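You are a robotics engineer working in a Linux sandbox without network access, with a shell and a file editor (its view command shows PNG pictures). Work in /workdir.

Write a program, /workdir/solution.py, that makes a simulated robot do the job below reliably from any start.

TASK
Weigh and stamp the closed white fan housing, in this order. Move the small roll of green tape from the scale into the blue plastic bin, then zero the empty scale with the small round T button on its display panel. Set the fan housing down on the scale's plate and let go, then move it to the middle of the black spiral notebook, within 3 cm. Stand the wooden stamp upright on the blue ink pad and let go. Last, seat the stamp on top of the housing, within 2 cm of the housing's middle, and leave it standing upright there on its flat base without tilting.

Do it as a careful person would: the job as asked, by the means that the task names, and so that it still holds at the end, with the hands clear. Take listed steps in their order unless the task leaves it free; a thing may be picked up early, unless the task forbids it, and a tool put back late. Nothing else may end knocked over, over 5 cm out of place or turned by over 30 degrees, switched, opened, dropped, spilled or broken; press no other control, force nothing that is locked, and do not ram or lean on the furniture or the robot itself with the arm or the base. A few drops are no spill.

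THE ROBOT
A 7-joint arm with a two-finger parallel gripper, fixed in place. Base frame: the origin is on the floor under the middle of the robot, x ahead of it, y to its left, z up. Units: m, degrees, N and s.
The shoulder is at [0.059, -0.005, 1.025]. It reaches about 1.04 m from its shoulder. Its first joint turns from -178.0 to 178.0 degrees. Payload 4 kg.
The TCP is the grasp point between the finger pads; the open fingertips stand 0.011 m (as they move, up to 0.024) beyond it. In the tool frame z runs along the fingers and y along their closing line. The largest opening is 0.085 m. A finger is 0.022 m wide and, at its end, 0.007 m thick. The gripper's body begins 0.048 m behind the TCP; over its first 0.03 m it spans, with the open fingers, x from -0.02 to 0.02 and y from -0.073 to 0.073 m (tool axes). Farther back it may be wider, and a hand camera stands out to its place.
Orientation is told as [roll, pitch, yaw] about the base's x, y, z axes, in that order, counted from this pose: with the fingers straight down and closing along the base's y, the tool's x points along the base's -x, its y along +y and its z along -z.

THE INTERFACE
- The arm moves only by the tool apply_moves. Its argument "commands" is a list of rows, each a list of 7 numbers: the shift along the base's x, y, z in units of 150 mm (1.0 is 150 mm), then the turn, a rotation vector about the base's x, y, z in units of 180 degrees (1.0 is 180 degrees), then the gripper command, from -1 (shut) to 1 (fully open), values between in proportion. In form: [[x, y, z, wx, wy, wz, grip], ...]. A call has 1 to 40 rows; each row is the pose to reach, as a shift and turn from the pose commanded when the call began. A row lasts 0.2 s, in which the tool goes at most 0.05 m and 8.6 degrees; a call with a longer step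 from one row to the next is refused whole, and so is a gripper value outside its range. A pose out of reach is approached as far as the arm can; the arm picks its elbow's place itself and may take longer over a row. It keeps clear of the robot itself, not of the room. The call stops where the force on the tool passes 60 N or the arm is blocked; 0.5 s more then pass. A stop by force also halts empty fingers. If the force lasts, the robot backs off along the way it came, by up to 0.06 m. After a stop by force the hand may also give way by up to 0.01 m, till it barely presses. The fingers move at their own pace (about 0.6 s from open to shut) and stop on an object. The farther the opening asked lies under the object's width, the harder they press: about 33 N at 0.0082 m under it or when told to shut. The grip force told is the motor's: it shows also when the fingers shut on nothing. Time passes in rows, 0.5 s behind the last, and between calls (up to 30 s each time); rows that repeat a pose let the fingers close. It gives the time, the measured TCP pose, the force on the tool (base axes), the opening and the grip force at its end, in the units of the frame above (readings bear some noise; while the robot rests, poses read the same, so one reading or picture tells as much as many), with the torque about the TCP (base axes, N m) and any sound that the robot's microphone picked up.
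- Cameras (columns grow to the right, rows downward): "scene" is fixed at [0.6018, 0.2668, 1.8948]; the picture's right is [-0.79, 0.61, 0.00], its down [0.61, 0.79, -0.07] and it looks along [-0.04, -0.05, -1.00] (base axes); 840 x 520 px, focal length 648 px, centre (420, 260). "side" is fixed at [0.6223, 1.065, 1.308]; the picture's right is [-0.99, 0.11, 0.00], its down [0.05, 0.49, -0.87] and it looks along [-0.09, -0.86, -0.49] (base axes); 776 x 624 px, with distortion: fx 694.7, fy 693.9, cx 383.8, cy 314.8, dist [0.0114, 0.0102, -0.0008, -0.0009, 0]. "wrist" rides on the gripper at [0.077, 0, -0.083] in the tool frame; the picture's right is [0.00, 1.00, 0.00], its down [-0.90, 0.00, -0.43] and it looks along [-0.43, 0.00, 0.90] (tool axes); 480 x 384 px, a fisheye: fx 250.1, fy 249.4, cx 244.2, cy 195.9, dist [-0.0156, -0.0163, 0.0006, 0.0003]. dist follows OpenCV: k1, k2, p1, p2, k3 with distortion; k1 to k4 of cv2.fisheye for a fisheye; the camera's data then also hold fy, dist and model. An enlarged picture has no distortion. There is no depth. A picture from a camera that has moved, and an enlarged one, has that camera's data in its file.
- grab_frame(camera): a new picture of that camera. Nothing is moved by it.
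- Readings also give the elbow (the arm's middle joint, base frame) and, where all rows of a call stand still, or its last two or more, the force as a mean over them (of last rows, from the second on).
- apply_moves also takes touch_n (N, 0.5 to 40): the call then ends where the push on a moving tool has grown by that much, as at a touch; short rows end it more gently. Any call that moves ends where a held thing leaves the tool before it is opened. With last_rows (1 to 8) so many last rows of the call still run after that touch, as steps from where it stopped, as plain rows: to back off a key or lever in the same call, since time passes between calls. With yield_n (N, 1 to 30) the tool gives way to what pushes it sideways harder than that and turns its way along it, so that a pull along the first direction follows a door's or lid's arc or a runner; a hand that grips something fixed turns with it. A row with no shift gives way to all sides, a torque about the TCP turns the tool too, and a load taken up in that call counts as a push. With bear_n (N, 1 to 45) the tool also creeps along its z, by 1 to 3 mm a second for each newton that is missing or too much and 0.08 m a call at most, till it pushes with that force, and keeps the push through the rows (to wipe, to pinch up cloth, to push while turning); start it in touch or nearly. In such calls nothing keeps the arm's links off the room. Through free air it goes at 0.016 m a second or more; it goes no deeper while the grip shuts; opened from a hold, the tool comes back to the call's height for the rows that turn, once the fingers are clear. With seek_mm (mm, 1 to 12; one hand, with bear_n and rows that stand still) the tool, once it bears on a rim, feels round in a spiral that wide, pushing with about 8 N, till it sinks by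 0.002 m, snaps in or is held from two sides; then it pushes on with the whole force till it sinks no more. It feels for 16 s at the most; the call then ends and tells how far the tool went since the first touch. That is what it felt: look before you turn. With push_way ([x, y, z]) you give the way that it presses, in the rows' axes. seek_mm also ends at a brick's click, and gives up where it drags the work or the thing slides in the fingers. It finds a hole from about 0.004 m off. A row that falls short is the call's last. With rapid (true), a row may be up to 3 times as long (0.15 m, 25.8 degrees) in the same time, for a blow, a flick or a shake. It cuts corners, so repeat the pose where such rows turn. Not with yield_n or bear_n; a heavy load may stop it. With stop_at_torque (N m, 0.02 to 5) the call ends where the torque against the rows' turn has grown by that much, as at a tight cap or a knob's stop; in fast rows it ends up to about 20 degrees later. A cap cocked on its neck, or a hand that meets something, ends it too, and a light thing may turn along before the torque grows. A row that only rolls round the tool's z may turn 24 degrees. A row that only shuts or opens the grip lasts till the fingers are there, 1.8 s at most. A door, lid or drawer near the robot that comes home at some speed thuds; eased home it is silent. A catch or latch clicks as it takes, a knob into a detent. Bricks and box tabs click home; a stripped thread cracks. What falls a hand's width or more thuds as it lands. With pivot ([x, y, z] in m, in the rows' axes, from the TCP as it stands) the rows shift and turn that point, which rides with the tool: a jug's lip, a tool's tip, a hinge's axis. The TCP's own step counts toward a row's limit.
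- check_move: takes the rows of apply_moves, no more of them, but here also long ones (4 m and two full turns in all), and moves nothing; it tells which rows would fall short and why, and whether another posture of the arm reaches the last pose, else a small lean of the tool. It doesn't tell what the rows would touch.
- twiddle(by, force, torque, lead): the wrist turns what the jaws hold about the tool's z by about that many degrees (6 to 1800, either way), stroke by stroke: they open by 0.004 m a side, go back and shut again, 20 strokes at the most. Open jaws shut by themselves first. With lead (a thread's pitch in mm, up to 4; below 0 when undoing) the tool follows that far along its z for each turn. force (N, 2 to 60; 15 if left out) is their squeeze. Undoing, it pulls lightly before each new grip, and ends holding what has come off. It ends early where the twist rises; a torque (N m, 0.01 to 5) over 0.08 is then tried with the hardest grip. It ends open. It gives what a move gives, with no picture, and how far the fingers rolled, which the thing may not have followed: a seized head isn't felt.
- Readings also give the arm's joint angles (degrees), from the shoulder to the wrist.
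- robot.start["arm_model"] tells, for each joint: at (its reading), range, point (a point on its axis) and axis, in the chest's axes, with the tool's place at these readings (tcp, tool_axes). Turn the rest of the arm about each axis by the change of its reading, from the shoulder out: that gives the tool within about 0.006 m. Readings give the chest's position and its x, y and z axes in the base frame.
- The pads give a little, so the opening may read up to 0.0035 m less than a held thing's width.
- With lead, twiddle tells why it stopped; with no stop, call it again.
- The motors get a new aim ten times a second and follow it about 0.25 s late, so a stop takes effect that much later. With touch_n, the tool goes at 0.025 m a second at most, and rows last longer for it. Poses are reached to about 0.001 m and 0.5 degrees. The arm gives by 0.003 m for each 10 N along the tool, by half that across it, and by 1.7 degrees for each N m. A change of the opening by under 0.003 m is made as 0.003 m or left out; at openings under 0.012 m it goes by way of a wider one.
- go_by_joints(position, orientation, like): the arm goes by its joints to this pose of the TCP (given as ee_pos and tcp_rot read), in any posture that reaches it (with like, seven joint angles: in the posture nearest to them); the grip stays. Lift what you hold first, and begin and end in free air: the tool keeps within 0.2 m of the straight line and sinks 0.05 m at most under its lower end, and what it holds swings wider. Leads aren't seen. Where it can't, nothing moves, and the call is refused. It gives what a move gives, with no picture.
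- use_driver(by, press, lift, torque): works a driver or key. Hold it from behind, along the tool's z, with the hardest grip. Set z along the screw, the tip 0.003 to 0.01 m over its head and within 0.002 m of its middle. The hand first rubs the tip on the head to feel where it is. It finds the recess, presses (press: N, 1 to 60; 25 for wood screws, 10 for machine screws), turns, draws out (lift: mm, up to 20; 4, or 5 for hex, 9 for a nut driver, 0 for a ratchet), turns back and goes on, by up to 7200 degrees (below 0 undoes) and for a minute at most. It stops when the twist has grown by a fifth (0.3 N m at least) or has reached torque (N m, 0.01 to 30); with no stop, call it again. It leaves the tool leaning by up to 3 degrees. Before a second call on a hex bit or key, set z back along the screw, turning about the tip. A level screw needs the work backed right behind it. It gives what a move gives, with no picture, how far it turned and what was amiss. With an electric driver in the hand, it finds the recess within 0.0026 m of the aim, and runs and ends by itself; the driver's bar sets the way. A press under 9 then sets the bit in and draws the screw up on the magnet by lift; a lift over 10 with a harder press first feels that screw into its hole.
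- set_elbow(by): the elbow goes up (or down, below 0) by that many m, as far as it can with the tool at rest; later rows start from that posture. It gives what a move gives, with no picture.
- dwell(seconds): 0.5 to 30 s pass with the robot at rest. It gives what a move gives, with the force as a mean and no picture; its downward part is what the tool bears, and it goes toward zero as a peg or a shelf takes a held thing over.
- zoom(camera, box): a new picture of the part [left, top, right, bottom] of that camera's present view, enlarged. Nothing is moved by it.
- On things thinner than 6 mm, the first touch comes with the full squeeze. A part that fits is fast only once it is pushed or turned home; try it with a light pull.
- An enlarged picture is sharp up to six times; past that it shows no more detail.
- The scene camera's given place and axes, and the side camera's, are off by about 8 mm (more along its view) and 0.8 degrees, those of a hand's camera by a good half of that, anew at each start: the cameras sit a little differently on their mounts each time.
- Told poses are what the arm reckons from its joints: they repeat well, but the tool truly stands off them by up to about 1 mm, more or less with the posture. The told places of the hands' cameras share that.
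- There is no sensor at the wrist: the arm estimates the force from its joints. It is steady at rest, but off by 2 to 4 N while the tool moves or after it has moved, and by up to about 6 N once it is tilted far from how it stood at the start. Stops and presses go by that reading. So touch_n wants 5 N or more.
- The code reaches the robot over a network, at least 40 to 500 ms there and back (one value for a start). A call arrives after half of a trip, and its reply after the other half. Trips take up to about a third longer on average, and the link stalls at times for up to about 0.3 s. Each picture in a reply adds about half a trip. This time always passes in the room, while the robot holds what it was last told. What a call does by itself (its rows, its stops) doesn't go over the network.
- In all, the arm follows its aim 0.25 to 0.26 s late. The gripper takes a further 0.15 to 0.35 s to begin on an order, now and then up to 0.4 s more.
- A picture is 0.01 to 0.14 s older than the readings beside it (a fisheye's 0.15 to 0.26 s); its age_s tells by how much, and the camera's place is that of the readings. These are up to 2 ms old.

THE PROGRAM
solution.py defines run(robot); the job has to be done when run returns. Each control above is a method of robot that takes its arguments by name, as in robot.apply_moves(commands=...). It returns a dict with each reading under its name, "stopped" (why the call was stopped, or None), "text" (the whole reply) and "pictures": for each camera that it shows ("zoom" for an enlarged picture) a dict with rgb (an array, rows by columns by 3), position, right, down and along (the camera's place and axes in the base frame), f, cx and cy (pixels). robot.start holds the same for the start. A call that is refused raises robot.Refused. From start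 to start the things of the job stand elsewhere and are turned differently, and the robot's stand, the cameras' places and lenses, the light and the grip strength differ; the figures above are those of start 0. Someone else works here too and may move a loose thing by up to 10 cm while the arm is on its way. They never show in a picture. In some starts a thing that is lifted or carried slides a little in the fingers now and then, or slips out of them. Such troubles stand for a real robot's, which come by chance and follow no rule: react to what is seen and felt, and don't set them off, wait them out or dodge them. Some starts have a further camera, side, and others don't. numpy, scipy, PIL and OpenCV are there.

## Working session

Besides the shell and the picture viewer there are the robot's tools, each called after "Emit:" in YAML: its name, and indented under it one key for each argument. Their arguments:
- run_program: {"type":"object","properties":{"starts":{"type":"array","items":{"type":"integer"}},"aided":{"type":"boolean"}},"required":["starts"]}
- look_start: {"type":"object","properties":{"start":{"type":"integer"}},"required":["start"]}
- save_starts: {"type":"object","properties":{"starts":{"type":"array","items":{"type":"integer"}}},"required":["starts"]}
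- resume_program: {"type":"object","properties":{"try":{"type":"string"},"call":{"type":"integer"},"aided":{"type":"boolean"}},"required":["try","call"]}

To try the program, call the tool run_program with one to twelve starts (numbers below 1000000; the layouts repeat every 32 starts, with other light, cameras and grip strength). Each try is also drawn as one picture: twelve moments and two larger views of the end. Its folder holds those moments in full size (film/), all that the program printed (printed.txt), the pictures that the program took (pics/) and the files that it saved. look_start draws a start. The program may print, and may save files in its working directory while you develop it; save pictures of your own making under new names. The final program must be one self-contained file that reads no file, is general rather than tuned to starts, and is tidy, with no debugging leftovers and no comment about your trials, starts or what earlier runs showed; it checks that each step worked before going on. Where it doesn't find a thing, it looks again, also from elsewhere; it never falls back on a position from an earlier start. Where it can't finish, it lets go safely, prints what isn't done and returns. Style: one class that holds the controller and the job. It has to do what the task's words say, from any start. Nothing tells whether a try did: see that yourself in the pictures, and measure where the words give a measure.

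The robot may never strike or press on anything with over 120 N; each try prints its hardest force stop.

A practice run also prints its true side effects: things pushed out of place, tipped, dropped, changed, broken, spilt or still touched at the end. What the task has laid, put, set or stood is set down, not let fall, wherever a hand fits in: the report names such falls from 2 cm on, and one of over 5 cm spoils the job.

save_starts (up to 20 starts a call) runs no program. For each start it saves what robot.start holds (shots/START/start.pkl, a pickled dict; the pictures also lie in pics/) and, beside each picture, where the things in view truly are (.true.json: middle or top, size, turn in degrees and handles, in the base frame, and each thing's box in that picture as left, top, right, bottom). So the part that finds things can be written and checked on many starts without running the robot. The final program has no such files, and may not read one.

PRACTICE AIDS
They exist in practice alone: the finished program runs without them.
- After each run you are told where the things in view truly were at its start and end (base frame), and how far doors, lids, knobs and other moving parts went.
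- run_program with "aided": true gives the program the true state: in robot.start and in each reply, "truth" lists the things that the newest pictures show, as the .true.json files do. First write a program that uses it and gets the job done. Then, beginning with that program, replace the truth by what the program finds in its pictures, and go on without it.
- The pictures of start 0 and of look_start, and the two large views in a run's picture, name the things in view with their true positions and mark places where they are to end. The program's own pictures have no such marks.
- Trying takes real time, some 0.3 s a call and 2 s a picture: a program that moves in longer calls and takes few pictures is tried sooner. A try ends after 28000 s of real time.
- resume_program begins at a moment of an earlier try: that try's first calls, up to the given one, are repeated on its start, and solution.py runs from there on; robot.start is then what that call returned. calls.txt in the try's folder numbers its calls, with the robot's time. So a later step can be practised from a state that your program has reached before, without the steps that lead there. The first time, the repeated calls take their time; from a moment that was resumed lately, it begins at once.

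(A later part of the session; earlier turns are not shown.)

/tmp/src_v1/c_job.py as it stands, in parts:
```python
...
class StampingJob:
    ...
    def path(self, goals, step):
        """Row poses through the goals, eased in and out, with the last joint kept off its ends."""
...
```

Emit:
run_program:
  starts: [1000,1001,1002,1003,1004,1005,1006,1007,1008,1009,1010,1011]

```text
start 1000: the program ran to its end; ended at 321 s after 122 calls; force stops 0; side effects: none; picture: runs/027_start1000/film.png
truly, at the start (base frame, m): insulating tape middle [0.698, -0.05, 0.787], turned -90.0 degrees; parts bin middle [0.71, 0.184, 0.793], turned -110.0 degrees; bench scale tare button middle [0.594, -0.105, 0.779], slid to -0.0 (shut 0.0, open 0.002); closed fan housing middle [0.649, 0.388, 0.773], turned -90.0 degrees; bench scale pan top [0.698, -0.05, 0.778], turned -90.0 degrees; log book middle [0.382, 0.476, 0.766], turned -103.0 degrees; rubber stamp middle [0.471, 0.291, 0.798], turned -90.0 degrees; ink pad top [0.331, 0.145, 0.774], turned -58.0 degrees; ink pad middle [0.362, 0.164, 0.768], turned -58.0 degrees
truly, at the end (base frame, m): insulating tape middle [0.694, 0.189, 0.773], turned 9.0 degrees; parts bin middle [0.71, 0.184, 0.793], turned -110.0 degrees; bench scale tare button middle [0.594, -0.105, 0.779], slid to -0.0 (shut 0.0, open 0.002); closed fan housing middle [0.382, 0.474, 0.786], turned -179.0 degrees; bench scale pan top [0.698, -0.05, 0.778], turned -90.0 degrees; log book middle [0.382, 0.476, 0.766], turned -103.0 degrees; rubber stamp middle [0.376, 0.47, 0.837], turned -179.0 degrees; ink pad top [0.331, 0.145, 0.774], turned -58.0 degrees; fan wheel middle [0.313, 0.467, 0.785], turned to 2.0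 degrees (shut 0.0, open 360.0); lot card middle [0.4, 0.7, 0.761], turned -90.0 degrees; battery lead middle [0.622, 0.562, 0.762]; ink pad middle [0.362, 0.164, 0.768], turned -58.0 degrees; battery lead middle [0.607, 0.652, 0.762]; green-ringed battery plug middle [0.677, 0.528, 0.762], turned -53.0 degrees; battery lead middle [0.611, 0.749, 0.762]; green-ringed battery middle [0.735, 0.58, 0.769], turned -177.0 degrees
truly, parts that move: bench scale tare button slides from 0 (shut) to 2 (open) mm: -0 at the start, -0 to 2 on the way, -0 at the end; speed dial turns from -50 (shut) to 50 (open) degrees: 0 at the start, 0 to 0 on the way, 0 at the end; packing carton left flap turns from 0 (shut) to 130 (open) degrees: 100 at the start, 100 to 100 on the way, 100 at the end; stop button slides from 0 (shut) to 4 (open) mm: -0 at the start, -0 to -0 on the way, -0 at the end; start button slides from 0 (shut) to 4 (open) mm: -0 at the start, -0 to -0 on the way, -0 at the end; main switch turns from 0 (shut) to 90 (open) degrees: 0 at the start, 0 to 0 on the way, 0 at the end; packing carton front flap turns from 0 (shut) to 130 (open) degrees: 105 at the start, 105 to 105 on the way, 105 at the end; fan wheel turns from 0 (shut) to 360 (open) degrees: 0 at the start, 0 to 2 on the way, 2 at the end
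The job is done.

start 1001: the program ran to its end; ended at 290 s after 122 calls; force stops 0; side effects: none; picture: runs/027_start1001/film.png
truly, at the start (base frame, m): insulating tape middle [0.748, 0.05, 0.787], turned -90.0 degrees; parts bin middle [0.79, 0.308, 0.793], turned 99.0 degrees; bench scale tare button middle [0.644, -0.005, 0.779], slid to -0.0 (shut 0.0, open 0.002); closed fan housing middle [0.615, 0.518, 0.773], turned -90.0 degrees; bench scale pan top [0.748, 0.05, 0.778], turned -90.0 degrees; log book middle [0.438, 0.631, 0.766], turned -92.0 degrees; rubber stamp middle [0.618, 0.201, 0.798], turned -90.0 degrees; ink pad top [0.522, 0.118, 0.774], turned 58.0 degrees; ink pad middle [0.491, 0.137, 0.768], turned 58.0 degrees
truly, at the end (base frame, m): insulating tape middle [0.78, 0.316, 0.773], turned -60.0 degrees; parts bin middle [0.79, 0.308, 0.793], turned 99.0 degrees; bench scale tare button middle [0.644, -0.005, 0.779], slid to -0.0 (shut 0.0, open 0.002); closed fan housing middle [0.438, 0.63, 0.786], turned -167.0 degrees; bench scale pan top [0.748, 0.05, 0.778], turned -90.0 degrees; log book middle [0.438, 0.631, 0.766], turned -92.0 degrees; rubber stamp middle [0.432, 0.627, 0.837], turned -167.0 degrees; ink pad top [0.522, 0.118, 0.774], turned 58.0 degrees; fan wheel middle [0.371, 0.609, 0.785], turned to 0.6 degrees (shut 0.0, open 360.0); lot card middle [0.45, 0.8, 0.761], turned -90.0 degrees; battery lead middle [0.672, 0.662, 0.762]; battery lead middle [0.657, 0.752, 0.762]; white-ringed battery plug middle [0.678, 0.73, 0.762], turned 20.0 degrees; green-ringed battery plug middle [0.727, 0.628, 0.762], turned -53.0 degrees; battery lead middle [0.661, 0.849, 0.762]; green-ringed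 battery middle [0.785, 0.68, 0.769], turned -177.0 degrees
truly, parts that move: bench scale tare button slides from 0 (shut) to 2 (open) mm: -0 at the start, -0 to 2 on the way, -0 at the end; fan wheel turns from 0 (shut) to 360 (open) degrees: -0 at the start, -0 to 0.7 on the way, 0.6 at the end; speed dial turns from -50 (shut) to 50 (open) degrees: 0 at the start, 0 to 0 on the way, 0 at the end; emergency stop slides from 0 (shut) to 5 (open) mm: 0 at the start, 0 to 0 on the way, 0 at the end; reset button slides from 0 (shut) to 4 (open) mm: -0 at the start, -0 to -0 on the way, -0 at the end; packing carton left flap turns from 0 (shut) to 130 (open) degrees: 100 at the start, 100 to 100 on the way, 100 at the end; stop button slides from 0 (shut) to 4 (open) mm: -0 at the start, -0 to -0 on the way, -0 at the end; start button slides from 0 (shut) to 4 (open) mm: -0 at the start, -0 to -0 on the way, -0 at the end
The job is done.

start 1002: the program ran to its end; ended at 329 s after 130 calls; force stops 0; side effects: none; picture: runs/027_start1002/film.png
truly, at the start (base frame, m): insulating tape middle [0.698, 0.0, 0.787], turned -90.0 degrees; parts bin middle [0.753, 0.235, 0.793], turned 178.0 degrees; bench scale tare button middle [0.594, -0.055, 0.779], slid to -0.0 (shut 0.0, open 0.002); closed fan housing middle [0.63, 0.474, 0.773], turned -90.0 degrees; bench scale pan top [0.698, 0.0, 0.778], turned -90.0 degrees; log book middle [0.394, 0.446, 0.766], turned -156.0 degrees; rubber stamp middle [0.305, 0.162, 0.798], turned -90.0 degrees; ink pad top [0.472, 0.22, 0.774], turned -91.0 degrees; bench scale middle [0.68, 0.0, 0.769], turned -90.0 degrees; ink pad middle [0.508, 0.22, 0.768], turned -91.0 degrees; packing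 carton front flap middle [0.733, -0.33, 0.896], turned to 105.0 degrees (shut 0.0, open 130.0); packing carton left flap middle [0.84, -0.202, 0.893], turned to 100.0 degrees (shut 0.0, open 130.0)
truly, at the end (base frame, m): insulating tape middle [0.754, 0.252, 0.773], turned -92.0 degrees; parts bin middle [0.753, 0.235, 0.793], turned 178.0 degrees; bench scale tare button middle [0.594, -0.055, 0.779], slid to -0.0 (shut 0.0, open 0.002); closed fan housing middle [0.394, 0.446, 0.786], turned -81.0 degrees; bench scale pan top [0.698, 0.0, 0.778], turned -90.0 degrees; log book middle [0.394, 0.446, 0.766], turned -156.0 degrees; rubber stamp middle [0.399, 0.441, 0.837], turned -81.0 degrees; ink pad top [0.472, 0.22, 0.774], turned -91.0 degrees; fan wheel middle [0.411, 0.378, 0.785], turned to 1.5 degrees (shut 0.0, open 360.0); ink pad middle [0.508, 0.22, 0.768], turned -91.0 degrees; battery lead middle [0.622, 0.612, 0.762]; lot card middle [0.4, 0.75, 0.761], turned -90.0 degrees; battery lead middle [0.607, 0.702, 0.762]
truly, parts that move: bench scale tare button slides from 0 (shut) to 2 (open) mm: -0 at the start, -0 to 2 on the way, -0 at the end; packing carton front flap turns from 0 (shut) to 130 (open) degrees: 105 at the start, 105 to 105 on the way, 105 at the end; packing carton left flap turns from 0 (shut) to 130 (open) degrees: 100 at the start, 100 to 100 on the way, 100 at the end; speed dial turns from -50 (shut) to 50 (open) degrees: 0 at the start, 0 to 0 on the way, 0 at the end; reset button slides from 0 (shut) to 4 (open) mm: -0 at the start, -0 to -0 on the way, -0 at the end; emergency stop slides from 0 (shut) to 5 (open) mm: 0 at the start, 0 to 0 on the way, 0 at the end; stop button slides from 0 (shut) to 4 (open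) mm: -0 at the start, -0 to -0 on the way, -0 at the end; fan wheel turns from 0 (shut) to 360 (open) degrees: 0 at the start, 0 to 1.8 on the way, 1.5 at the end
The job is done.

start 1003: the program ran to its end; ended at 318 s after 135 calls; force stops 0; side effects: none; picture: runs/027_start1003/film.png
truly, at the start (base frame, m): insulating tape middle [0.529, 0.529, 0.787], turned -45.0 degrees; parts bin middle [0.347, 0.642, 0.793], turned 13.0 degrees; bench scale tare button middle [0.494, 0.417, 0.779], slid to -0.0 (shut 0.0, open 0.002); closed fan housing middle [0.157, 0.781, 0.773], turned -45.0 degrees; bench scale pan top [0.529, 0.529, 0.778], turned -45.0 degrees; log book middle [-0.009, 0.658, 0.766], turned 16.0 degrees; rubber stamp middle [0.164, 0.393, 0.798], turned -45.0 degrees; ink pad top [0.375, 0.245, 0.774], turned 74.0 degrees; ink pad middle [0.34, 0.255, 0.768], turned 74.0 degrees; packing carton front flap middle [0.787, 0.32, 0.896], turned to 105.0 degrees (shut 0.0, open 130.0)
truly, at the end (base frame, m): insulating tape middle [0.344, 0.65, 0.773], turned -19.0 degrees; parts bin middle [0.347, 0.642, 0.793], turned 13.0 degrees; bench scale tare button middle [0.494, 0.417, 0.779], slid to -0.0 (shut 0.0, open 0.002); closed fan housing middle [-0.008, 0.66, 0.786], turned -75.0 degrees; bench scale pan top [0.529, 0.529, 0.778], turned -45.0 degrees; log book middle [-0.009, 0.658, 0.766], turned 16.0 degrees; rubber stamp middle [-0.002, 0.654, 0.837], turned -75.0 degrees; ink pad top [0.375, 0.245, 0.774], turned 74.0 degrees; fan wheel middle [0.016, 0.594, 0.785], turned to 0.9 degrees (shut 0.0, open 360.0); battery lead middle [0.042, 0.908, 0.762]; lot card middle [-0.212, 0.848, 0.761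], turned -45.0 degrees; green-ringed battery plug middle [0.105, 0.922, 0.762], turned -8.0 degrees; green-ringed battery middle [0.109, 1.001, 0.769], turned -132.0 degrees
truly, parts that move: bench scale tare button slides from 0 (shut) to 2 (open) mm: -0 at the start, -0 to 2 on the way, -0 at the end; packing carton front flap turns from 0 (shut) to 130 (open) degrees: 105 at the start, 105 to 105 on the way, 105 at the end; packing carton left flap turns from 0 (shut) to 130 (open) degrees: 100 at the start, 100 to 100 on the way, 100 at the end; reset button slides from 0 (shut) to 4 (open) mm: -0 at the start, -0 to -0 on the way, -0 at the end; emergency stop slides from 0 (shut) to 5 (open) mm: 0 at the start, 0 to 0 on the way, 0 at the end; speed dial turns from -50 (shut) to 50 (open) degrees: 0 at the start, 0 to 0 on the way, 0 at the end; stop button slides from 0 (shut) to 4 (open) mm: -0 at the start, -0 to -0 on the way, -0 at the end; start button slides from 0 (shut) to 4 (open) mm: -0 at the start, -0 to -0 on the way, -0 at the end
The job is done.

start 1004: the program ran to its end; ended at 297 s after 131 calls; force stops 0; side effects: none; picture: runs/027_start1004/film.png
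truly, at the start (base frame, m): insulating tape middle [0.564, 0.494, 0.787], turned -45.0 degrees; parts bin middle [0.386, 0.745, 0.793], turned -44.0 degrees; bench scale tare button middle [0.529, 0.381, 0.779], slid to -0.0 (shut 0.0, open 0.002); closed fan housing middle [0.204, 0.663, 0.773], turned -45.0 degrees; bench scale pan top [0.564, 0.494, 0.778], turned -45.0 degrees; log book middle [0.034, 0.583, 0.766], turned -13.0 degrees; rubber stamp middle [0.229, 0.496, 0.798], turned -45.0 degrees; ink pad top [0.413, 0.271, 0.774], turned 2.0 degrees; ink pad middle [0.411, 0.307, 0.768], turned 2.0 degrees; packing carton front flap middle [0.822, 0.285, 0.896], turned to 105.0 degrees (shut 0.0, open 130.0)
truly, at the end (base frame, m): insulating tape middle [0.375, 0.75, 0.773], turned 5.0 degrees; parts bin middle [0.386, 0.745, 0.793], turned -44.0 degrees; bench scale tare button middle [0.529, 0.381, 0.779], slid to -0.0 (shut 0.0, open 0.002); closed fan housing middle [0.037, 0.583, 0.786], turned -103.0 degrees; bench scale pan top [0.564, 0.494, 0.778], turned -45.0 degrees; log book middle [0.034, 0.583, 0.766], turned -13.0 degrees; rubber stamp middle [0.039, 0.576, 0.837], turned -103.0 degrees; ink pad top [0.413, 0.271, 0.774], turned 2.0 degrees; fan wheel middle [0.026, 0.514, 0.785], turned to 0.4 degrees (shut 0.0, open 360.0); battery lead middle [0.078, 0.872, 0.762]; lot card middle [-0.177, 0.813, 0.761], turned -45.0 degrees; green-ringed battery plug middle [0.14, 0.887, 0.762], turned -8.0 degrees
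truly, parts that move: bench scale tare button slides from 0 (shut) to 2 (open) mm: -0 at the start, -0 to 2 on the way, -0 at the end; packing carton front flap turns from 0 (shut) to 130 (open) degrees: 105 at the start, 105 to 105 on the way, 105 at the end; reset button slides from 0 (shut) to 4 (open) mm: -0 at the start, -0 to -0 on the way, -0 at the end; packing carton left flap turns from 0 (shut) to 130 (open) degrees: 100 at the start, 100 to 100 on the way, 100 at the end; emergency stop slides from 0 (shut) to 5 (open) mm: 0 at the start, 0 to 0 on the way, 0 at the end; speed dial turns from -50 (shut) to 50 (open) degrees: 0 at the start, 0 to 0 on the way, 0 at the end; stop button slides from 0 (shut) to 4 (open) mm: -0 at the start, -0 to -0 on the way, -0 at the end; start button slides from 0 (shut) to 4 (open) mm: -0 at the start, -0 to -0 on the way, -0 at the end
The job is done.

start 1005: the program ran to its end; ended at 300 s after 131 calls; force stops 0; side effects: none; picture: runs/027_start1005/film.png
truly, at the start (base frame, m): insulating tape middle [0.494, 0.564, 0.787], turned -45.0 degrees; parts bin middle [0.386, 0.751, 0.793], turned 42.0 degrees; bench scale tare button middle [0.459, 0.452, 0.779], slid to -0.0 (shut 0.0, open 0.002); closed fan housing middle [0.207, 0.645, 0.773], turned -45.0 degrees; bench scale pan top [0.494, 0.564, 0.778], turned -45.0 degrees; log book middle [0.014, 0.595, 0.766], turned -57.0 degrees; rubber stamp middle [0.313, 0.651, 0.798], turned -45.0 degrees; ink pad top [0.273, 0.36, 0.774], turned 36.0 degrees; ink pad middle [0.252, 0.389, 0.768], turned 36.0 degrees
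truly, at the end (base frame, m): insulating tape middle [0.395, 0.738, 0.773], turned -95.0 degrees; parts bin middle [0.386, 0.751, 0.793], turned 42.0 degrees; bench scale tare button middle [0.459, 0.452, 0.779], slid to -0.0 (shut 0.0, open 0.002); closed fan housing middle [0.014, 0.593, 0.786], turned -132.0 degrees; bench scale pan top [0.494, 0.564, 0.778], turned -45.0 degrees; log book middle [0.014, 0.595, 0.766], turned -57.0 degrees; rubber stamp middle [0.012, 0.585, 0.837], turned -132.0 degrees; ink pad top [0.273, 0.36, 0.774], turned 36.0 degrees; fan wheel middle [-0.028, 0.538, 0.785], turned to 1.0 degrees (shut 0.0, open 360.0); ink pad middle [0.252, 0.389, 0.768], turned 36.0 degrees; battery lead middle [0.007, 0.943, 0.762]
truly, parts that move: bench scale tare button slides from 0 (shut) to 2 (open) mm: -0 at the start, -0 to 2 on the way, -0 at the end; fan wheel turns from 0 (shut) to 360 (open) degrees: 0 at the start, 0 to 1 on the way, 1 at the end; speed dial turns from -50 (shut) to 50 (open) degrees: 0 at the start, 0 to 0 on the way, 0 at the end; emergency stop slides from 0 (shut) to 5 (open) mm: 0 at the start, 0 to 0 on the way, 0 at the end; reset button slides from 0 (shut) to 4 (open) mm: -0 at the start, -0 to -0 on the way, -0 at the end; packing carton left flap turns from 0 (shut) to 130 (open) degrees: 100 at the start, 100 to 100 on the way, 100 at the end; stop button slides from 0 (shut) to 4 (open) mm: -0 at the start, -0 to -0 on the way, -0 at the end; main switch turns from 0 (shut) to 90 (open) degrees: 0 at the start, 0 to 0 on the way, 0 at the end
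The job is done.

start 1006: the program ran to its end; ended at 285 s after 126 calls; force stops 0; side effects: none; picture: runs/027_start1006/film.png
truly, at the start (base frame, m): insulating tape middle [0.529, 0.529, 0.787], turned -45.0 degrees; parts bin middle [0.309, 0.647, 0.793], turned 73.0 degrees; bench scale tare button middle [0.494, 0.417, 0.779], slid to -0.0 (shut 0.0, open 0.002); closed fan housing middle [0.129, 0.799, 0.773], turned -45.0 degrees; bench scale pan top [0.529, 0.529, 0.778], turned -45.0 degrees; log book middle [0.03, 0.62, 0.766], turned -123.0 degrees; rubber stamp middle [0.229, 0.376, 0.798], turned -45.0 degrees; ink pad top [0.345, 0.25, 0.774], turned 60.0 degrees
truly, at the end (base frame, m): insulating tape middle [0.326, 0.642, 0.773], turned -49.0 degrees; parts bin middle [0.309, 0.647, 0.793], turned 73.0 degrees; bench scale tare button middle [0.494, 0.417, 0.779], slid to -0.0 (shut 0.0, open 0.002); closed fan housing middle [0.03, 0.62, 0.786], turned -33.0 degrees; bench scale pan top [0.529, 0.529, 0.778], turned -45.0 degrees; log book middle [0.03, 0.62, 0.766], turned -123.0 degrees; rubber stamp middle [0.039, 0.621, 0.837], turned -33.0 degrees; ink pad top [0.345, 0.25, 0.774], turned 60.0 degrees; fan wheel middle [0.092, 0.587, 0.785], turned to -0.1 degrees (shut 0.0, open 360.0); battery lead middle [0.042, 0.908, 0.762]; lot card middle [-0.212, 0.848, 0.761], turned -45.0 degrees; battery lead middle [-0.033, 0.961, 0.762]
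truly, parts that move: bench scale tare button slides from 0 (shut) to 2 (open) mm: -0 at the start, -0 to 2 on the way, -0 at the end; packing carton left flap turns from 0 (shut) to 130 (open) degrees: 100 at the start, 100 to 100 on the way, 100 at the end; emergency stop slides from 0 (shut) to 5 (open) mm: 0 at the start, 0 to 0 on the way, 0 at the end; reset button slides from 0 (shut) to 4 (open) mm: -0 at the start, -0 to -0 on the way, -0 at the end; speed dial turns from -50 (shut) to 50 (open) degrees: 0 at the start, 0 to 0 on the way, 0 at the end; stop button slides from 0 (shut) to 4 (open) mm: -0 at the start, -0 to -0 on the way, -0 at the end; start button slides from 0 (shut) to 4 (open) mm: -0 at the start, -0 to -0 on the way, -0 at the end; fan wheel turns from 0 (shut) to 360 (open) degrees: 0 at the start, -0.1 to 0.6 on the way, -0.1 at the end
The job is done.

start 1007: the program ran to its end; ended at 289 s after 126 calls; force stops 0; side effects: none; picture: runs/027_start1007/film.png
truly, at the start (base frame, m): insulating tape middle [0.67, 0.317, 0.787], turned -45.0 degrees; parts bin middle [0.427, 0.476, 0.793], turned -133.0 degrees; bench scale tare button middle [0.636, 0.204, 0.779], slid to -0.0 (shut 0.0, open 0.002); closed fan housing middle [0.36, 0.725, 0.773], turned -45.0 degrees; bench scale pan top [0.67, 0.317, 0.778], turned -45.0 degrees; log book middle [0.158, 0.52, 0.766], turned -135.0 degrees; rubber stamp middle [0.531, 0.221, 0.798], turned -45.0 degrees; ink pad top [0.348, 0.284, 0.774], turned 2.0 degrees; ink pad middle [0.347, 0.32, 0.768], turned 2.0 degrees
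truly, at the end (base frame, m): insulating tape middle [0.414, 0.487, 0.773], turned -44.0 degrees; parts bin middle [0.427, 0.476, 0.793], turned -133.0 degrees; bench scale tare button middle [0.636, 0.204, 0.779], slid to -0.0 (shut 0.0, open 0.002); closed fan housing middle [0.158, 0.519, 0.786], turned -45.0 degrees; bench scale pan top [0.67, 0.317, 0.778], turned -45.0 degrees; log book middle [0.158, 0.52, 0.766], turned -135.0 degrees; rubber stamp middle [0.165, 0.517, 0.837], turned 136.0 degrees; ink pad top [0.348, 0.284, 0.774], turned 2.0 degrees; fan wheel middle [0.211, 0.474, 0.785], turned to 0.0 degrees (shut 0.0, open 360.0); battery lead middle [0.184, 0.696, 0.762]; green-ringed battery plug middle [0.247, 0.71, 0.762], turned -8.0 degrees; white-ringed battery plug middle [0.14, 0.748, 0.762], turned 65.0 degrees; ink pad middle [0.347, 0.32, 0.768], turned 2.0 degrees; battery lead middle [0.109, 0.749, 0.762]; lot card middle [-0.071, 0.636, 0.761], turned -45.0 degrees; green-ringed battery middle [0.251, 0.788, 0.769], turned -132.0 degrees
truly, parts that move: bench scale tare button slides from 0 (shut) to 2 (open) mm: -0 at the start, -0 to 2 on the way, -0 at the end; speed dial turns from -50 (shut) to 50 (open) degrees: 0 at the start, 0 to 0 on the way, 0 at the end; reset button slides from 0 (shut) to 4 (open) mm: -0 at the start, -0 to -0 on the way, -0 at the end; emergency stop slides from 0 (shut) to 5 (open) mm: 0 at the start, 0 to 0 on the way, 0 at the end; stop button slides from 0 (shut) to 4 (open) mm: -0 at the start, -0 to -0 on the way, -0 at the end; packing carton left flap turns from 0 (shut) to 130 (open) degrees: 100 at the start, 100 to 100 on the way, 100 at the end; start button slides from 0 (shut) to 4 (open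) mm: -0 at the start, -0 to -0 on the way, -0 at the end; main switch turns from 0 (shut) to 90 (open) degrees: 0 at the start, 0 to 0 on the way, 0 at the end
The job is done.

start 1008: the program ran to its end; ended at 287 s after 123 calls; force stops 0; side effects: none; picture: runs/027_start1008/film.png
truly, at the start (base frame, m): insulating tape middle [0.748, 0.0, 0.787], turned -90.0 degrees; parts bin middle [0.651, 0.233, 0.793], turned 173.0 degrees; bench scale tare button middle [0.644, -0.055, 0.779], slid to -0.0 (shut 0.0, open 0.002); closed fan housing middle [0.676, 0.464, 0.773], turned -90.0 degrees; bench scale pan top [0.748, 0.0, 0.778], turned -90.0 degrees; log book middle [0.46, 0.555, 0.766], turned -10.0 degrees; rubber stamp middle [0.517, 0.234, 0.798], turned -90.0 degrees; ink pad top [0.456, -0.069, 0.774], turned -26.0 degrees
truly, at the end (base frame, m): insulating tape middle [0.65, 0.224, 0.773], turned -89.0 degrees; parts bin middle [0.651, 0.233, 0.793], turned 173.0 degrees; bench scale tare button middle [0.644, -0.055, 0.779], slid to -0.0 (shut 0.0, open 0.002); closed fan housing middle [0.462, 0.555, 0.786], turned -100.0 degrees; bench scale pan top [0.748, 0.0, 0.778], turned -90.0 degrees; log book middle [0.46, 0.555, 0.766], turned -10.0 degrees; rubber stamp middle [0.465, 0.548, 0.837], turned -100.0 degrees; ink pad top [0.456, -0.069, 0.774], turned -26.0 degrees; fan wheel middle [0.455, 0.485, 0.785], turned to 0.6 degrees (shut 0.0, open 360.0); lot card middle [0.45, 0.75, 0.761], turned -90.0 degrees; battery lead middle [0.672, 0.612, 0.762]; battery lead middle [0.657, 0.702, 0.762]; white-ringed battery plug middle [0.677, 0.68, 0.762], turned 20.0 degrees; green-ringed battery plug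 middle [0.727, 0.578, 0.762], turned -53.0 degrees; battery lead middle [0.661, 0.799, 0.762]; green-ringed battery middle [0.785, 0.63, 0.769], turned -177.0 degrees
truly, parts that move: bench scale tare button slides from 0 (shut) to 2 (open) mm: -0 at the start, -0 to 2 on the way, -0 at the end; fan wheel turns from 0 (shut) to 360 (open) degrees: 0 at the start, 0 to 0.7 on the way, 0.6 at the end; emergency stop slides from 0 (shut) to 5 (open) mm: 0 at the start, 0 to 0 on the way, 0 at the end; packing carton left flap turns from 0 (shut) to 130 (open) degrees: 100 at the start, 100 to 100 on the way, 100 at the end; packing carton front flap turns from 0 (shut) to 130 (open) degrees: 105 at the start, 105 to 105 on the way, 105 at the end; run button slides from 0 (shut) to 4 (open) mm: -0 at the start, -0 to -0 on the way, -0 at the end; mode dial turns from -60 (shut) to 60 (open) degrees: -60 at the start, -60 to -60 on the way, -60 at the end; power switch turns from 0 (shut) to 90 (open) degrees: 0 at the start, 0 to 0 on the way, 0 at the end
The job is done.

start 1009: the program ran to its end; ended at 290 s after 126 calls; force stops 0; side effects: none; picture: runs/027_start1009/film.png
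truly, at the start (base frame, m): insulating tape middle [0.748, 0.0, 0.787], turned -90.0 degrees; parts bin middle [0.669, 0.216, 0.793], turned -114.0 degrees; bench scale tare button middle [0.644, -0.055, 0.779], slid to -0.0 (shut 0.0, open 0.002); closed fan housing middle [0.711, 0.418, 0.773], turned -90.0 degrees; bench scale pan top [0.748, 0.0, 0.778], turned -90.0 degrees; log book middle [0.421, 0.483, 0.766], turned 20.0 degrees; rubber stamp middle [0.356, 0.038, 0.798], turned -90.0 degrees; ink pad top [0.441, -0.03, 0.774], turned 178.0 degrees; ink pad middle [0.44, -0.066, 0.768], turned 178.0 degrees
truly, at the end (base frame, m): insulating tape middle [0.676, 0.212, 0.773], turned -50.0 degrees; parts bin middle [0.669, 0.216, 0.793], turned -114.0 degrees; bench scale tare button middle [0.644, -0.055, 0.779], slid to -0.0 (shut 0.0, open 0.002); closed fan housing middle [0.423, 0.484, 0.786], turned -70.0 degrees; bench scale pan top [0.748, 0.0, 0.778], turned -90.0 degrees; log book middle [0.421, 0.483, 0.766], turned 20.0 degrees; rubber stamp middle [0.43, 0.479, 0.837], turned -70.0 degrees; ink pad top [0.441, -0.03, 0.774], turned 178.0 degrees; fan wheel middle [0.452, 0.42, 0.785], turned to 0.2 degrees (shut 0.0, open 360.0); lot card middle [0.45, 0.75, 0.761], turned -90.0 degrees; battery lead middle [0.672, 0.612, 0.762]; green-ringed battery plug middle [0.727, 0.578, 0.762], turned -53.0 degrees; battery lead middle [0.657, 0.702, 0.762]
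truly, parts that move: bench scale tare button slides from 0 (shut) to 2 (open) mm: -0 at the start, -0 to 2 on the way, -0 at the end; packing carton front flap turns from 0 (shut) to 130 (open) degrees: 105 at the start, 105 to 105 on the way, 105 at the end; packing carton left flap turns from 0 (shut) to 130 (open) degrees: 100 at the start, 100 to 100 on the way, 100 at the end; reset button slides from 0 (shut) to 4 (open) mm: -0 at the start, -0 to -0 on the way, -0 at the end; emergency stop slides from 0 (shut) to 5 (open) mm: 0 at the start, 0 to 0 on the way, 0 at the end; speed dial turns from -50 (shut) to 50 (open) degrees: 0 at the start, 0 to 0 on the way, 0 at the end; stop button slides from 0 (shut) to 4 (open) mm: -0 at the start, -0 to -0 on the way, -0 at the end; start button slides from 0 (shut) to 4 (open) mm: -0 at the start, -0 to -0 on the way, -0 at the end
The job is done.

start 1010: the program ran to its end; ended at 288 s after 122 calls; force stops 0; side effects: none; picture: runs/027_start1010/film.png
truly, at the start (base frame, m): insulating tape middle [0.494, 0.494, 0.787], turned -45.0 degrees; parts bin middle [0.471, 0.716, 0.793], turned -39.0 degrees; bench scale tare button middle [0.459, 0.381, 0.779], slid to -0.0 (shut 0.0, open 0.002); closed fan housing middle [0.179, 0.809, 0.773], turned -45.0 degrees; bench scale pan top [0.494, 0.494, 0.778], turned -45.0 degrees; log book middle [0.002, 0.528, 0.766], turned 34.0 degrees; rubber stamp middle [0.254, 0.457, 0.798], turned -45.0 degrees; ink pad top [0.171, 0.328, 0.774], turned -82.0 degrees; packing carton front flap middle [0.751, 0.285, 0.896], turned to 105.0 degrees (shut 0.0, open 130.0); bench scale middle [0.481, 0.481, 0.769], turned -45.0 degrees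; packing carton left flap middle [0.737, 0.451, 0.893], turned to 100.0 degrees (shut 0.0, open 130.0); ink pad middle [0.207, 0.333, 0.768], turned -82.0 degrees; reset button middle [0.688, 0.615, 0.933], slid to -0.0 (shut 0.0, open 0.004); emergency stop middle [0.678, 0.61, 0.843], slid to 0.0 (shut 0.0, open 0.005)
truly, at the end (base frame, m): insulating tape middle [0.458, 0.716, 0.773], turned -16.0 degrees; parts bin middle [0.471, 0.716, 0.793], turned -39.0 degrees; bench scale tare button middle [0.459, 0.381, 0.779], slid to -0.0 (shut 0.0, open 0.002); closed fan housing middle [0.004, 0.53, 0.786], turned -56.0 degrees; bench scale pan top [0.494, 0.494, 0.778], turned -45.0 degrees; log book middle [0.002, 0.528, 0.766], turned 34.0 degrees; rubber stamp middle [0.012, 0.527, 0.837], turned -57.0 degrees; ink pad top [0.171, 0.328, 0.774], turned -82.0 degrees; fan wheel middle [0.047, 0.475, 0.785], turned to 0.6 degrees (shut 0.0, open 360.0); ink pad middle [0.207, 0.333, 0.768], turned -82.0 degrees; battery lead middle [0.007, 0.872, 0.762]; green-ringed battery plug middle [0.07, 0.887, 0.762], turned -8.0 degrees; lot card middle [-0.247, 0.813, 0.761], turned -45.0 degrees
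truly, parts that move: bench scale tare button slides from 0 (shut) to 2 (open) mm: -0 at the start, -0 to 2 on the way, -0 at the end; packing carton front flap turns from 0 (shut) to 130 (open) degrees: 105 at the start, 105 to 105 on the way, 105 at the end; packing carton left flap turns from 0 (shut) to 130 (open) degrees: 100 at the start, 100 to 100 on the way, 100 at the end; reset button slides from 0 (shut) to 4 (open) mm: -0 at the start, -0 to -0 on the way, -0 at the end; emergency stop slides from 0 (shut) to 5 (open) mm: 0 at the start, 0 to 0 on the way, 0 at the end; speed dial turns from -50 (shut) to 50 (open) degrees: 0 at the start, 0 to 0 on the way, 0 at the end; stop button slides from 0 (shut) to 4 (open) mm: -0 at the start, -0 to -0 on the way, -0 at the end; start button slides from 0 (shut) to 4 (open) mm: -0 at the start, -0 to -0 on the way, -0 at the end
The job is done.

start 1011: the program ran to its end; ended at 309 s after 135 calls; force stops 0; side effects: none; picture: runs/027_start1011/film.png
truly, at the start (base frame, m): insulating tape middle [0.529, 0.529, 0.787], turned -45.0 degrees; parts bin middle [0.371, 0.643, 0.793], turned 40.0 degrees; bench scale tare button middle [0.494, 0.417, 0.779], slid to -0.0 (shut 0.0, open 0.002); closed fan housing middle [0.178, 0.78, 0.773], turned -45.0 degrees; bench scale pan top [0.529, 0.529, 0.778], turned -45.0 degrees; log book middle [0.018, 0.573, 0.766], turned 31.0 degrees; rubber stamp middle [0.208, 0.623, 0.798], turned -45.0 degrees; ink pad top [0.231, 0.47, 0.774], turned -105.0 degrees; ink pad middle [0.265, 0.461, 0.768], turned -105.0 degrees
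truly, at the end (base frame, m): insulating tape middle [0.366, 0.651, 0.773], turned -49.0 degrees; parts bin middle [0.371, 0.643, 0.793], turned 40.0 degrees; bench scale tare button middle [0.494, 0.417, 0.779], slid to -0.0 (shut 0.0, open 0.002); closed fan housing middle [0.02, 0.574, 0.786], turned -59.0 degrees; bench scale pan top [0.529, 0.529, 0.778], turned -45.0 degrees; log book middle [0.018, 0.573, 0.766], turned 31.0 degrees; rubber stamp middle [0.027, 0.572, 0.837], turned -59.0 degrees; ink pad top [0.231, 0.47, 0.774], turned -105.0 degrees; fan wheel middle [0.06, 0.517, 0.785], turned to 0.2 degrees (shut 0.0, open 360.0); ink pad middle [0.265, 0.461, 0.768], turned -105.0 degrees; battery lead middle [0.042, 0.908, 0.762]; lot card middle [-0.212, 0.848, 0.761], turned -45.0 degrees
truly, parts that move: bench scale tare button slides from 0 (shut) to 2 (open) mm: -0 at the start, -0 to 2 on the way, -0 at the end; packing carton front flap turns from 0 (shut) to 130 (open) degrees: 105 at the start, 105 to 105 on the way, 105 at the end; speed dial turns from -50 (shut) to 50 (open) degrees: 0 at the start, 0 to 0 on the way, 0 at the end; reset button slides from 0 (shut) to 4 (open) mm: -0 at the start, -0 to -0 on the way, -0 at the end; emergency stop slides from 0 (shut) to 5 (open) mm: 0 at the start, 0 to 0 on the way, 0 at the end; packing carton left flap turns from 0 (shut) to 130 (open) degrees: 100 at the start, 100 to 100 on the way, 100 at the end; stop button slides from 0 (shut) to 4 (open) mm: -0 at the start, -0 to -0 on the way, -0 at the end; start button slides from 0 (shut) to 4 (open) mm: -0 at the start, -0 to -0 on the way, -0 at the end
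The job is done.
```

View /workdir/runs/027_start1005/film.png

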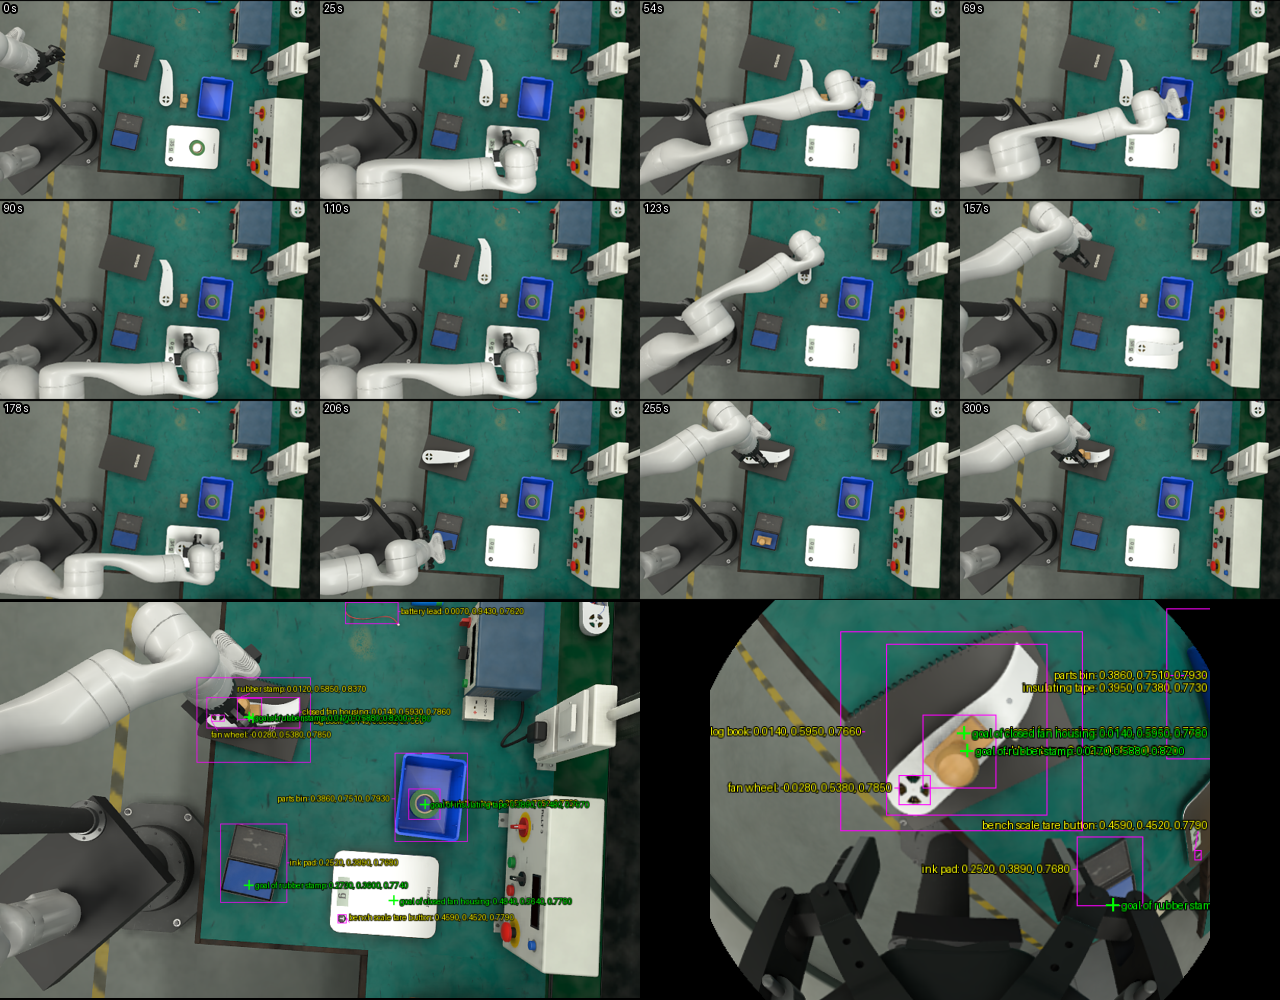

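```bash
cd /workdir && ls runs/027_start1000 runs/027_start1000/pics | head -100; head -c 1500 runs/027_start1000/calls.txt; for d in runs/027_start*; do echo $d $(ls $d/pics/*.png | wc -l); done
```

```text
runs/027_start1000:
calls.txt
film
film.png
pics
printed.txt
solution.py

runs/027_start1000/pics:
000_scene.json
000_scene.png
000_side.json
000_side.png
000_wrist.json
000_wrist.png
001_scene.json
001_scene.png
005_wrist.json
005_wrist.png
008_wrist.json
008_wrist.png
010_wrist.json
010_wrist.png
011_scene.json
011_scene.png
013_wrist.json
013_wrist.png
017_wrist.json
017_wrist.png
024_wrist.json
024_wrist.png
033_wrist.json
033_wrist.png
034_wrist.json
034_wrist.png
036_wrist.json
036_wrist.png
039_wrist.json
039_wrist.png
047_wrist.json
047_wrist.png
048_scene.json
048_scene.png
050_wrist.json
050_wrist.png
051_wrist.json
051_wrist.png
056_wrist.json
056_wrist.png
063_wrist.json
063_wrist.png
070_wrist.json
070_wrist.png
071_wrist.json
071_wrist.png
074_wrist.json
074_wrist.png
075_scene.json
075_scene.png
077_wrist.json
077_wrist.png
081_wrist.json
081_wrist.png
087_wrist.json
087_wrist.png
095_wrist.json
095_wrist.png
096_wrist.json
096_wrist.png
098_wrist.json
098_wrist.png
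099_scene.json
099_scene.png
101_wrist.json
101_wrist.png
102_wrist.json
102_wrist.png
106_wrist.json
106_wrist.png
112_wrist.json
112_wrist.png
119_wrist.json
119_wrist.png
120_wrist.json
120_wrist.png
122_wrist.json
122_wrist.png
123_wrist.json
123_wrist.png
125_wrist.json
125_wrist.png
126_scene.json
126_scene.png
128_wrist.json
128_wrist.png
131_wrist.json
131_wrist.png
137_wrist.json
137_wrist.png
144_wrist.json
1 0.2 s grab_frame
2 36.3 s go_by_joints
3 38.2 s apply_moves
4 38.6 s grab_frame
5 43.5 s apply_moves
6 43.9 s grab_frame
7 47.5 s apply_moves
8 47.8 s grab_frame
9 48.9 s grab_frame
10 52.6 s apply_moves
11 53.0 s grab_frame
12 56.9 s apply_moves
13 59.8 s apply_moves
14 60.2 s grab_frame
15 64.0 s apply_moves
16 65.9 s apply_moves
17 68.2 s apply_moves
18 74.1 s apply_moves
19 74.5 s grab_frame
20 79.6 s apply_moves
21 83.0 s apply_moves
22 84.7 s apply_moves
23 87.2 s apply_moves
24 90.0 s apply_moves
25 90.4 s grab_frame
26 91.2 s grab_frame
27 94.6 s apply_moves
28 95.0 s grab_frame
29 98.1 s apply_moves
30 98.5 s grab_frame
31 101.3 s apply_moves
32 105.1 s apply_moves
33 107.5 s apply_moves
34 109.8 s apply_moves
35 112.3 s apply_moves
36 112.7 s grab_frame
37 113.8 s grab_frame
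38 119.0 s apply_moves
39 119.3 s grab_frame
40 120.9 s grab_frame
41 124.9 s apply_moves
42 127.8 s apply_moves
43 128.1 s grab_frame
44 133.0 s apply_moves
45 135.2 s apply_moves
46 137.5 s apply_moves
47 145.3 s apply_moves
48 145.7 s grab_frame
49 148.9 s apply_moves
50 152.1 s apply_moves
51 153.8 s apply_moves
52 156.2 s apply_moves
53 158.5 s apply_moves
54 158.9 s grab_frame
55 160.7 s grab_frame
56 166.0 s apply_moves
57 166.4 s grab_frame
58 167.4 s grab_frame
59 173.2 s apply_moves
60 173.6 s grab_frame
61 177.4 s apply_moves
62 180.3 s apply_moves
63 180.7 s grab_frame
64 185.7 s apply_moves
65 188.2 s apply_moves
66 190.5 s apply_moves
67 197.3 s apply_moves
68 197.7 s grab_frame
runs/027_start1000 49
runs/027_start1001 49
runs/027_start1002 53
runs/027_start1003 56
runs/027_start1004 54
runs/027_start1005 54
runs/027_start1006 51
runs/027_start1007 51
runs/027_start1008 49
runs/027_start1009 51
runs/027_start1010 49
runs/027_start1011 53
```

```bash
cd /workdir && cat > dev/steps.py <<'EOF'
# montage per run: wrist view before the 2nd..5th scene survey (scale after tare, housing on scale, stamp on pad) and the last view
import sys,glob,os,numpy as np
from PIL import Image,ImageDraw
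rows=[]
for d in sys.argv[2:]:
    P=sorted(glob.glob(d+'/pics/*.png')); P=[p for p in P if not os.path.basename(p).startswith('000')]
    S=[i for i,p in enumerate(P) if 'scene' in p]
    # S[0] first survey, then one per bring (+ retries)
    S=S[1:]
    def w(i): return Image.open(P[i]).convert('RGB')
    tiles=[]
    sel=[S[-4]-1,S[-3]-2,S[-1]-4,len(P)-1]
    for k,i in enumerate(sel):
        im=w(i); W,H=im.size
        im=im.crop((W*0.25,H*0.08,W*0.75,H*0.62)).resize((200,172),Image.LANCZOS)
        ImageDraw.Draw(im).text((2,2),d[-4:]+' '+os.path.basename(P[i])[:3],fill=(255,255,0)); tiles.append(np.array(im))
    rows.append(np.hstack(tiles))
while len(rows)%2: rows.append(0*rows[0])
h=len(rows)//2
Image.fromarray(np.hstack([np.vstack(rows[:h]),np.vstack(rows[h:])])).save(sys.argv[1])
EOF
python dev/steps.py /tmp/m.png runs/027_start*
```

```text
(no output)
```

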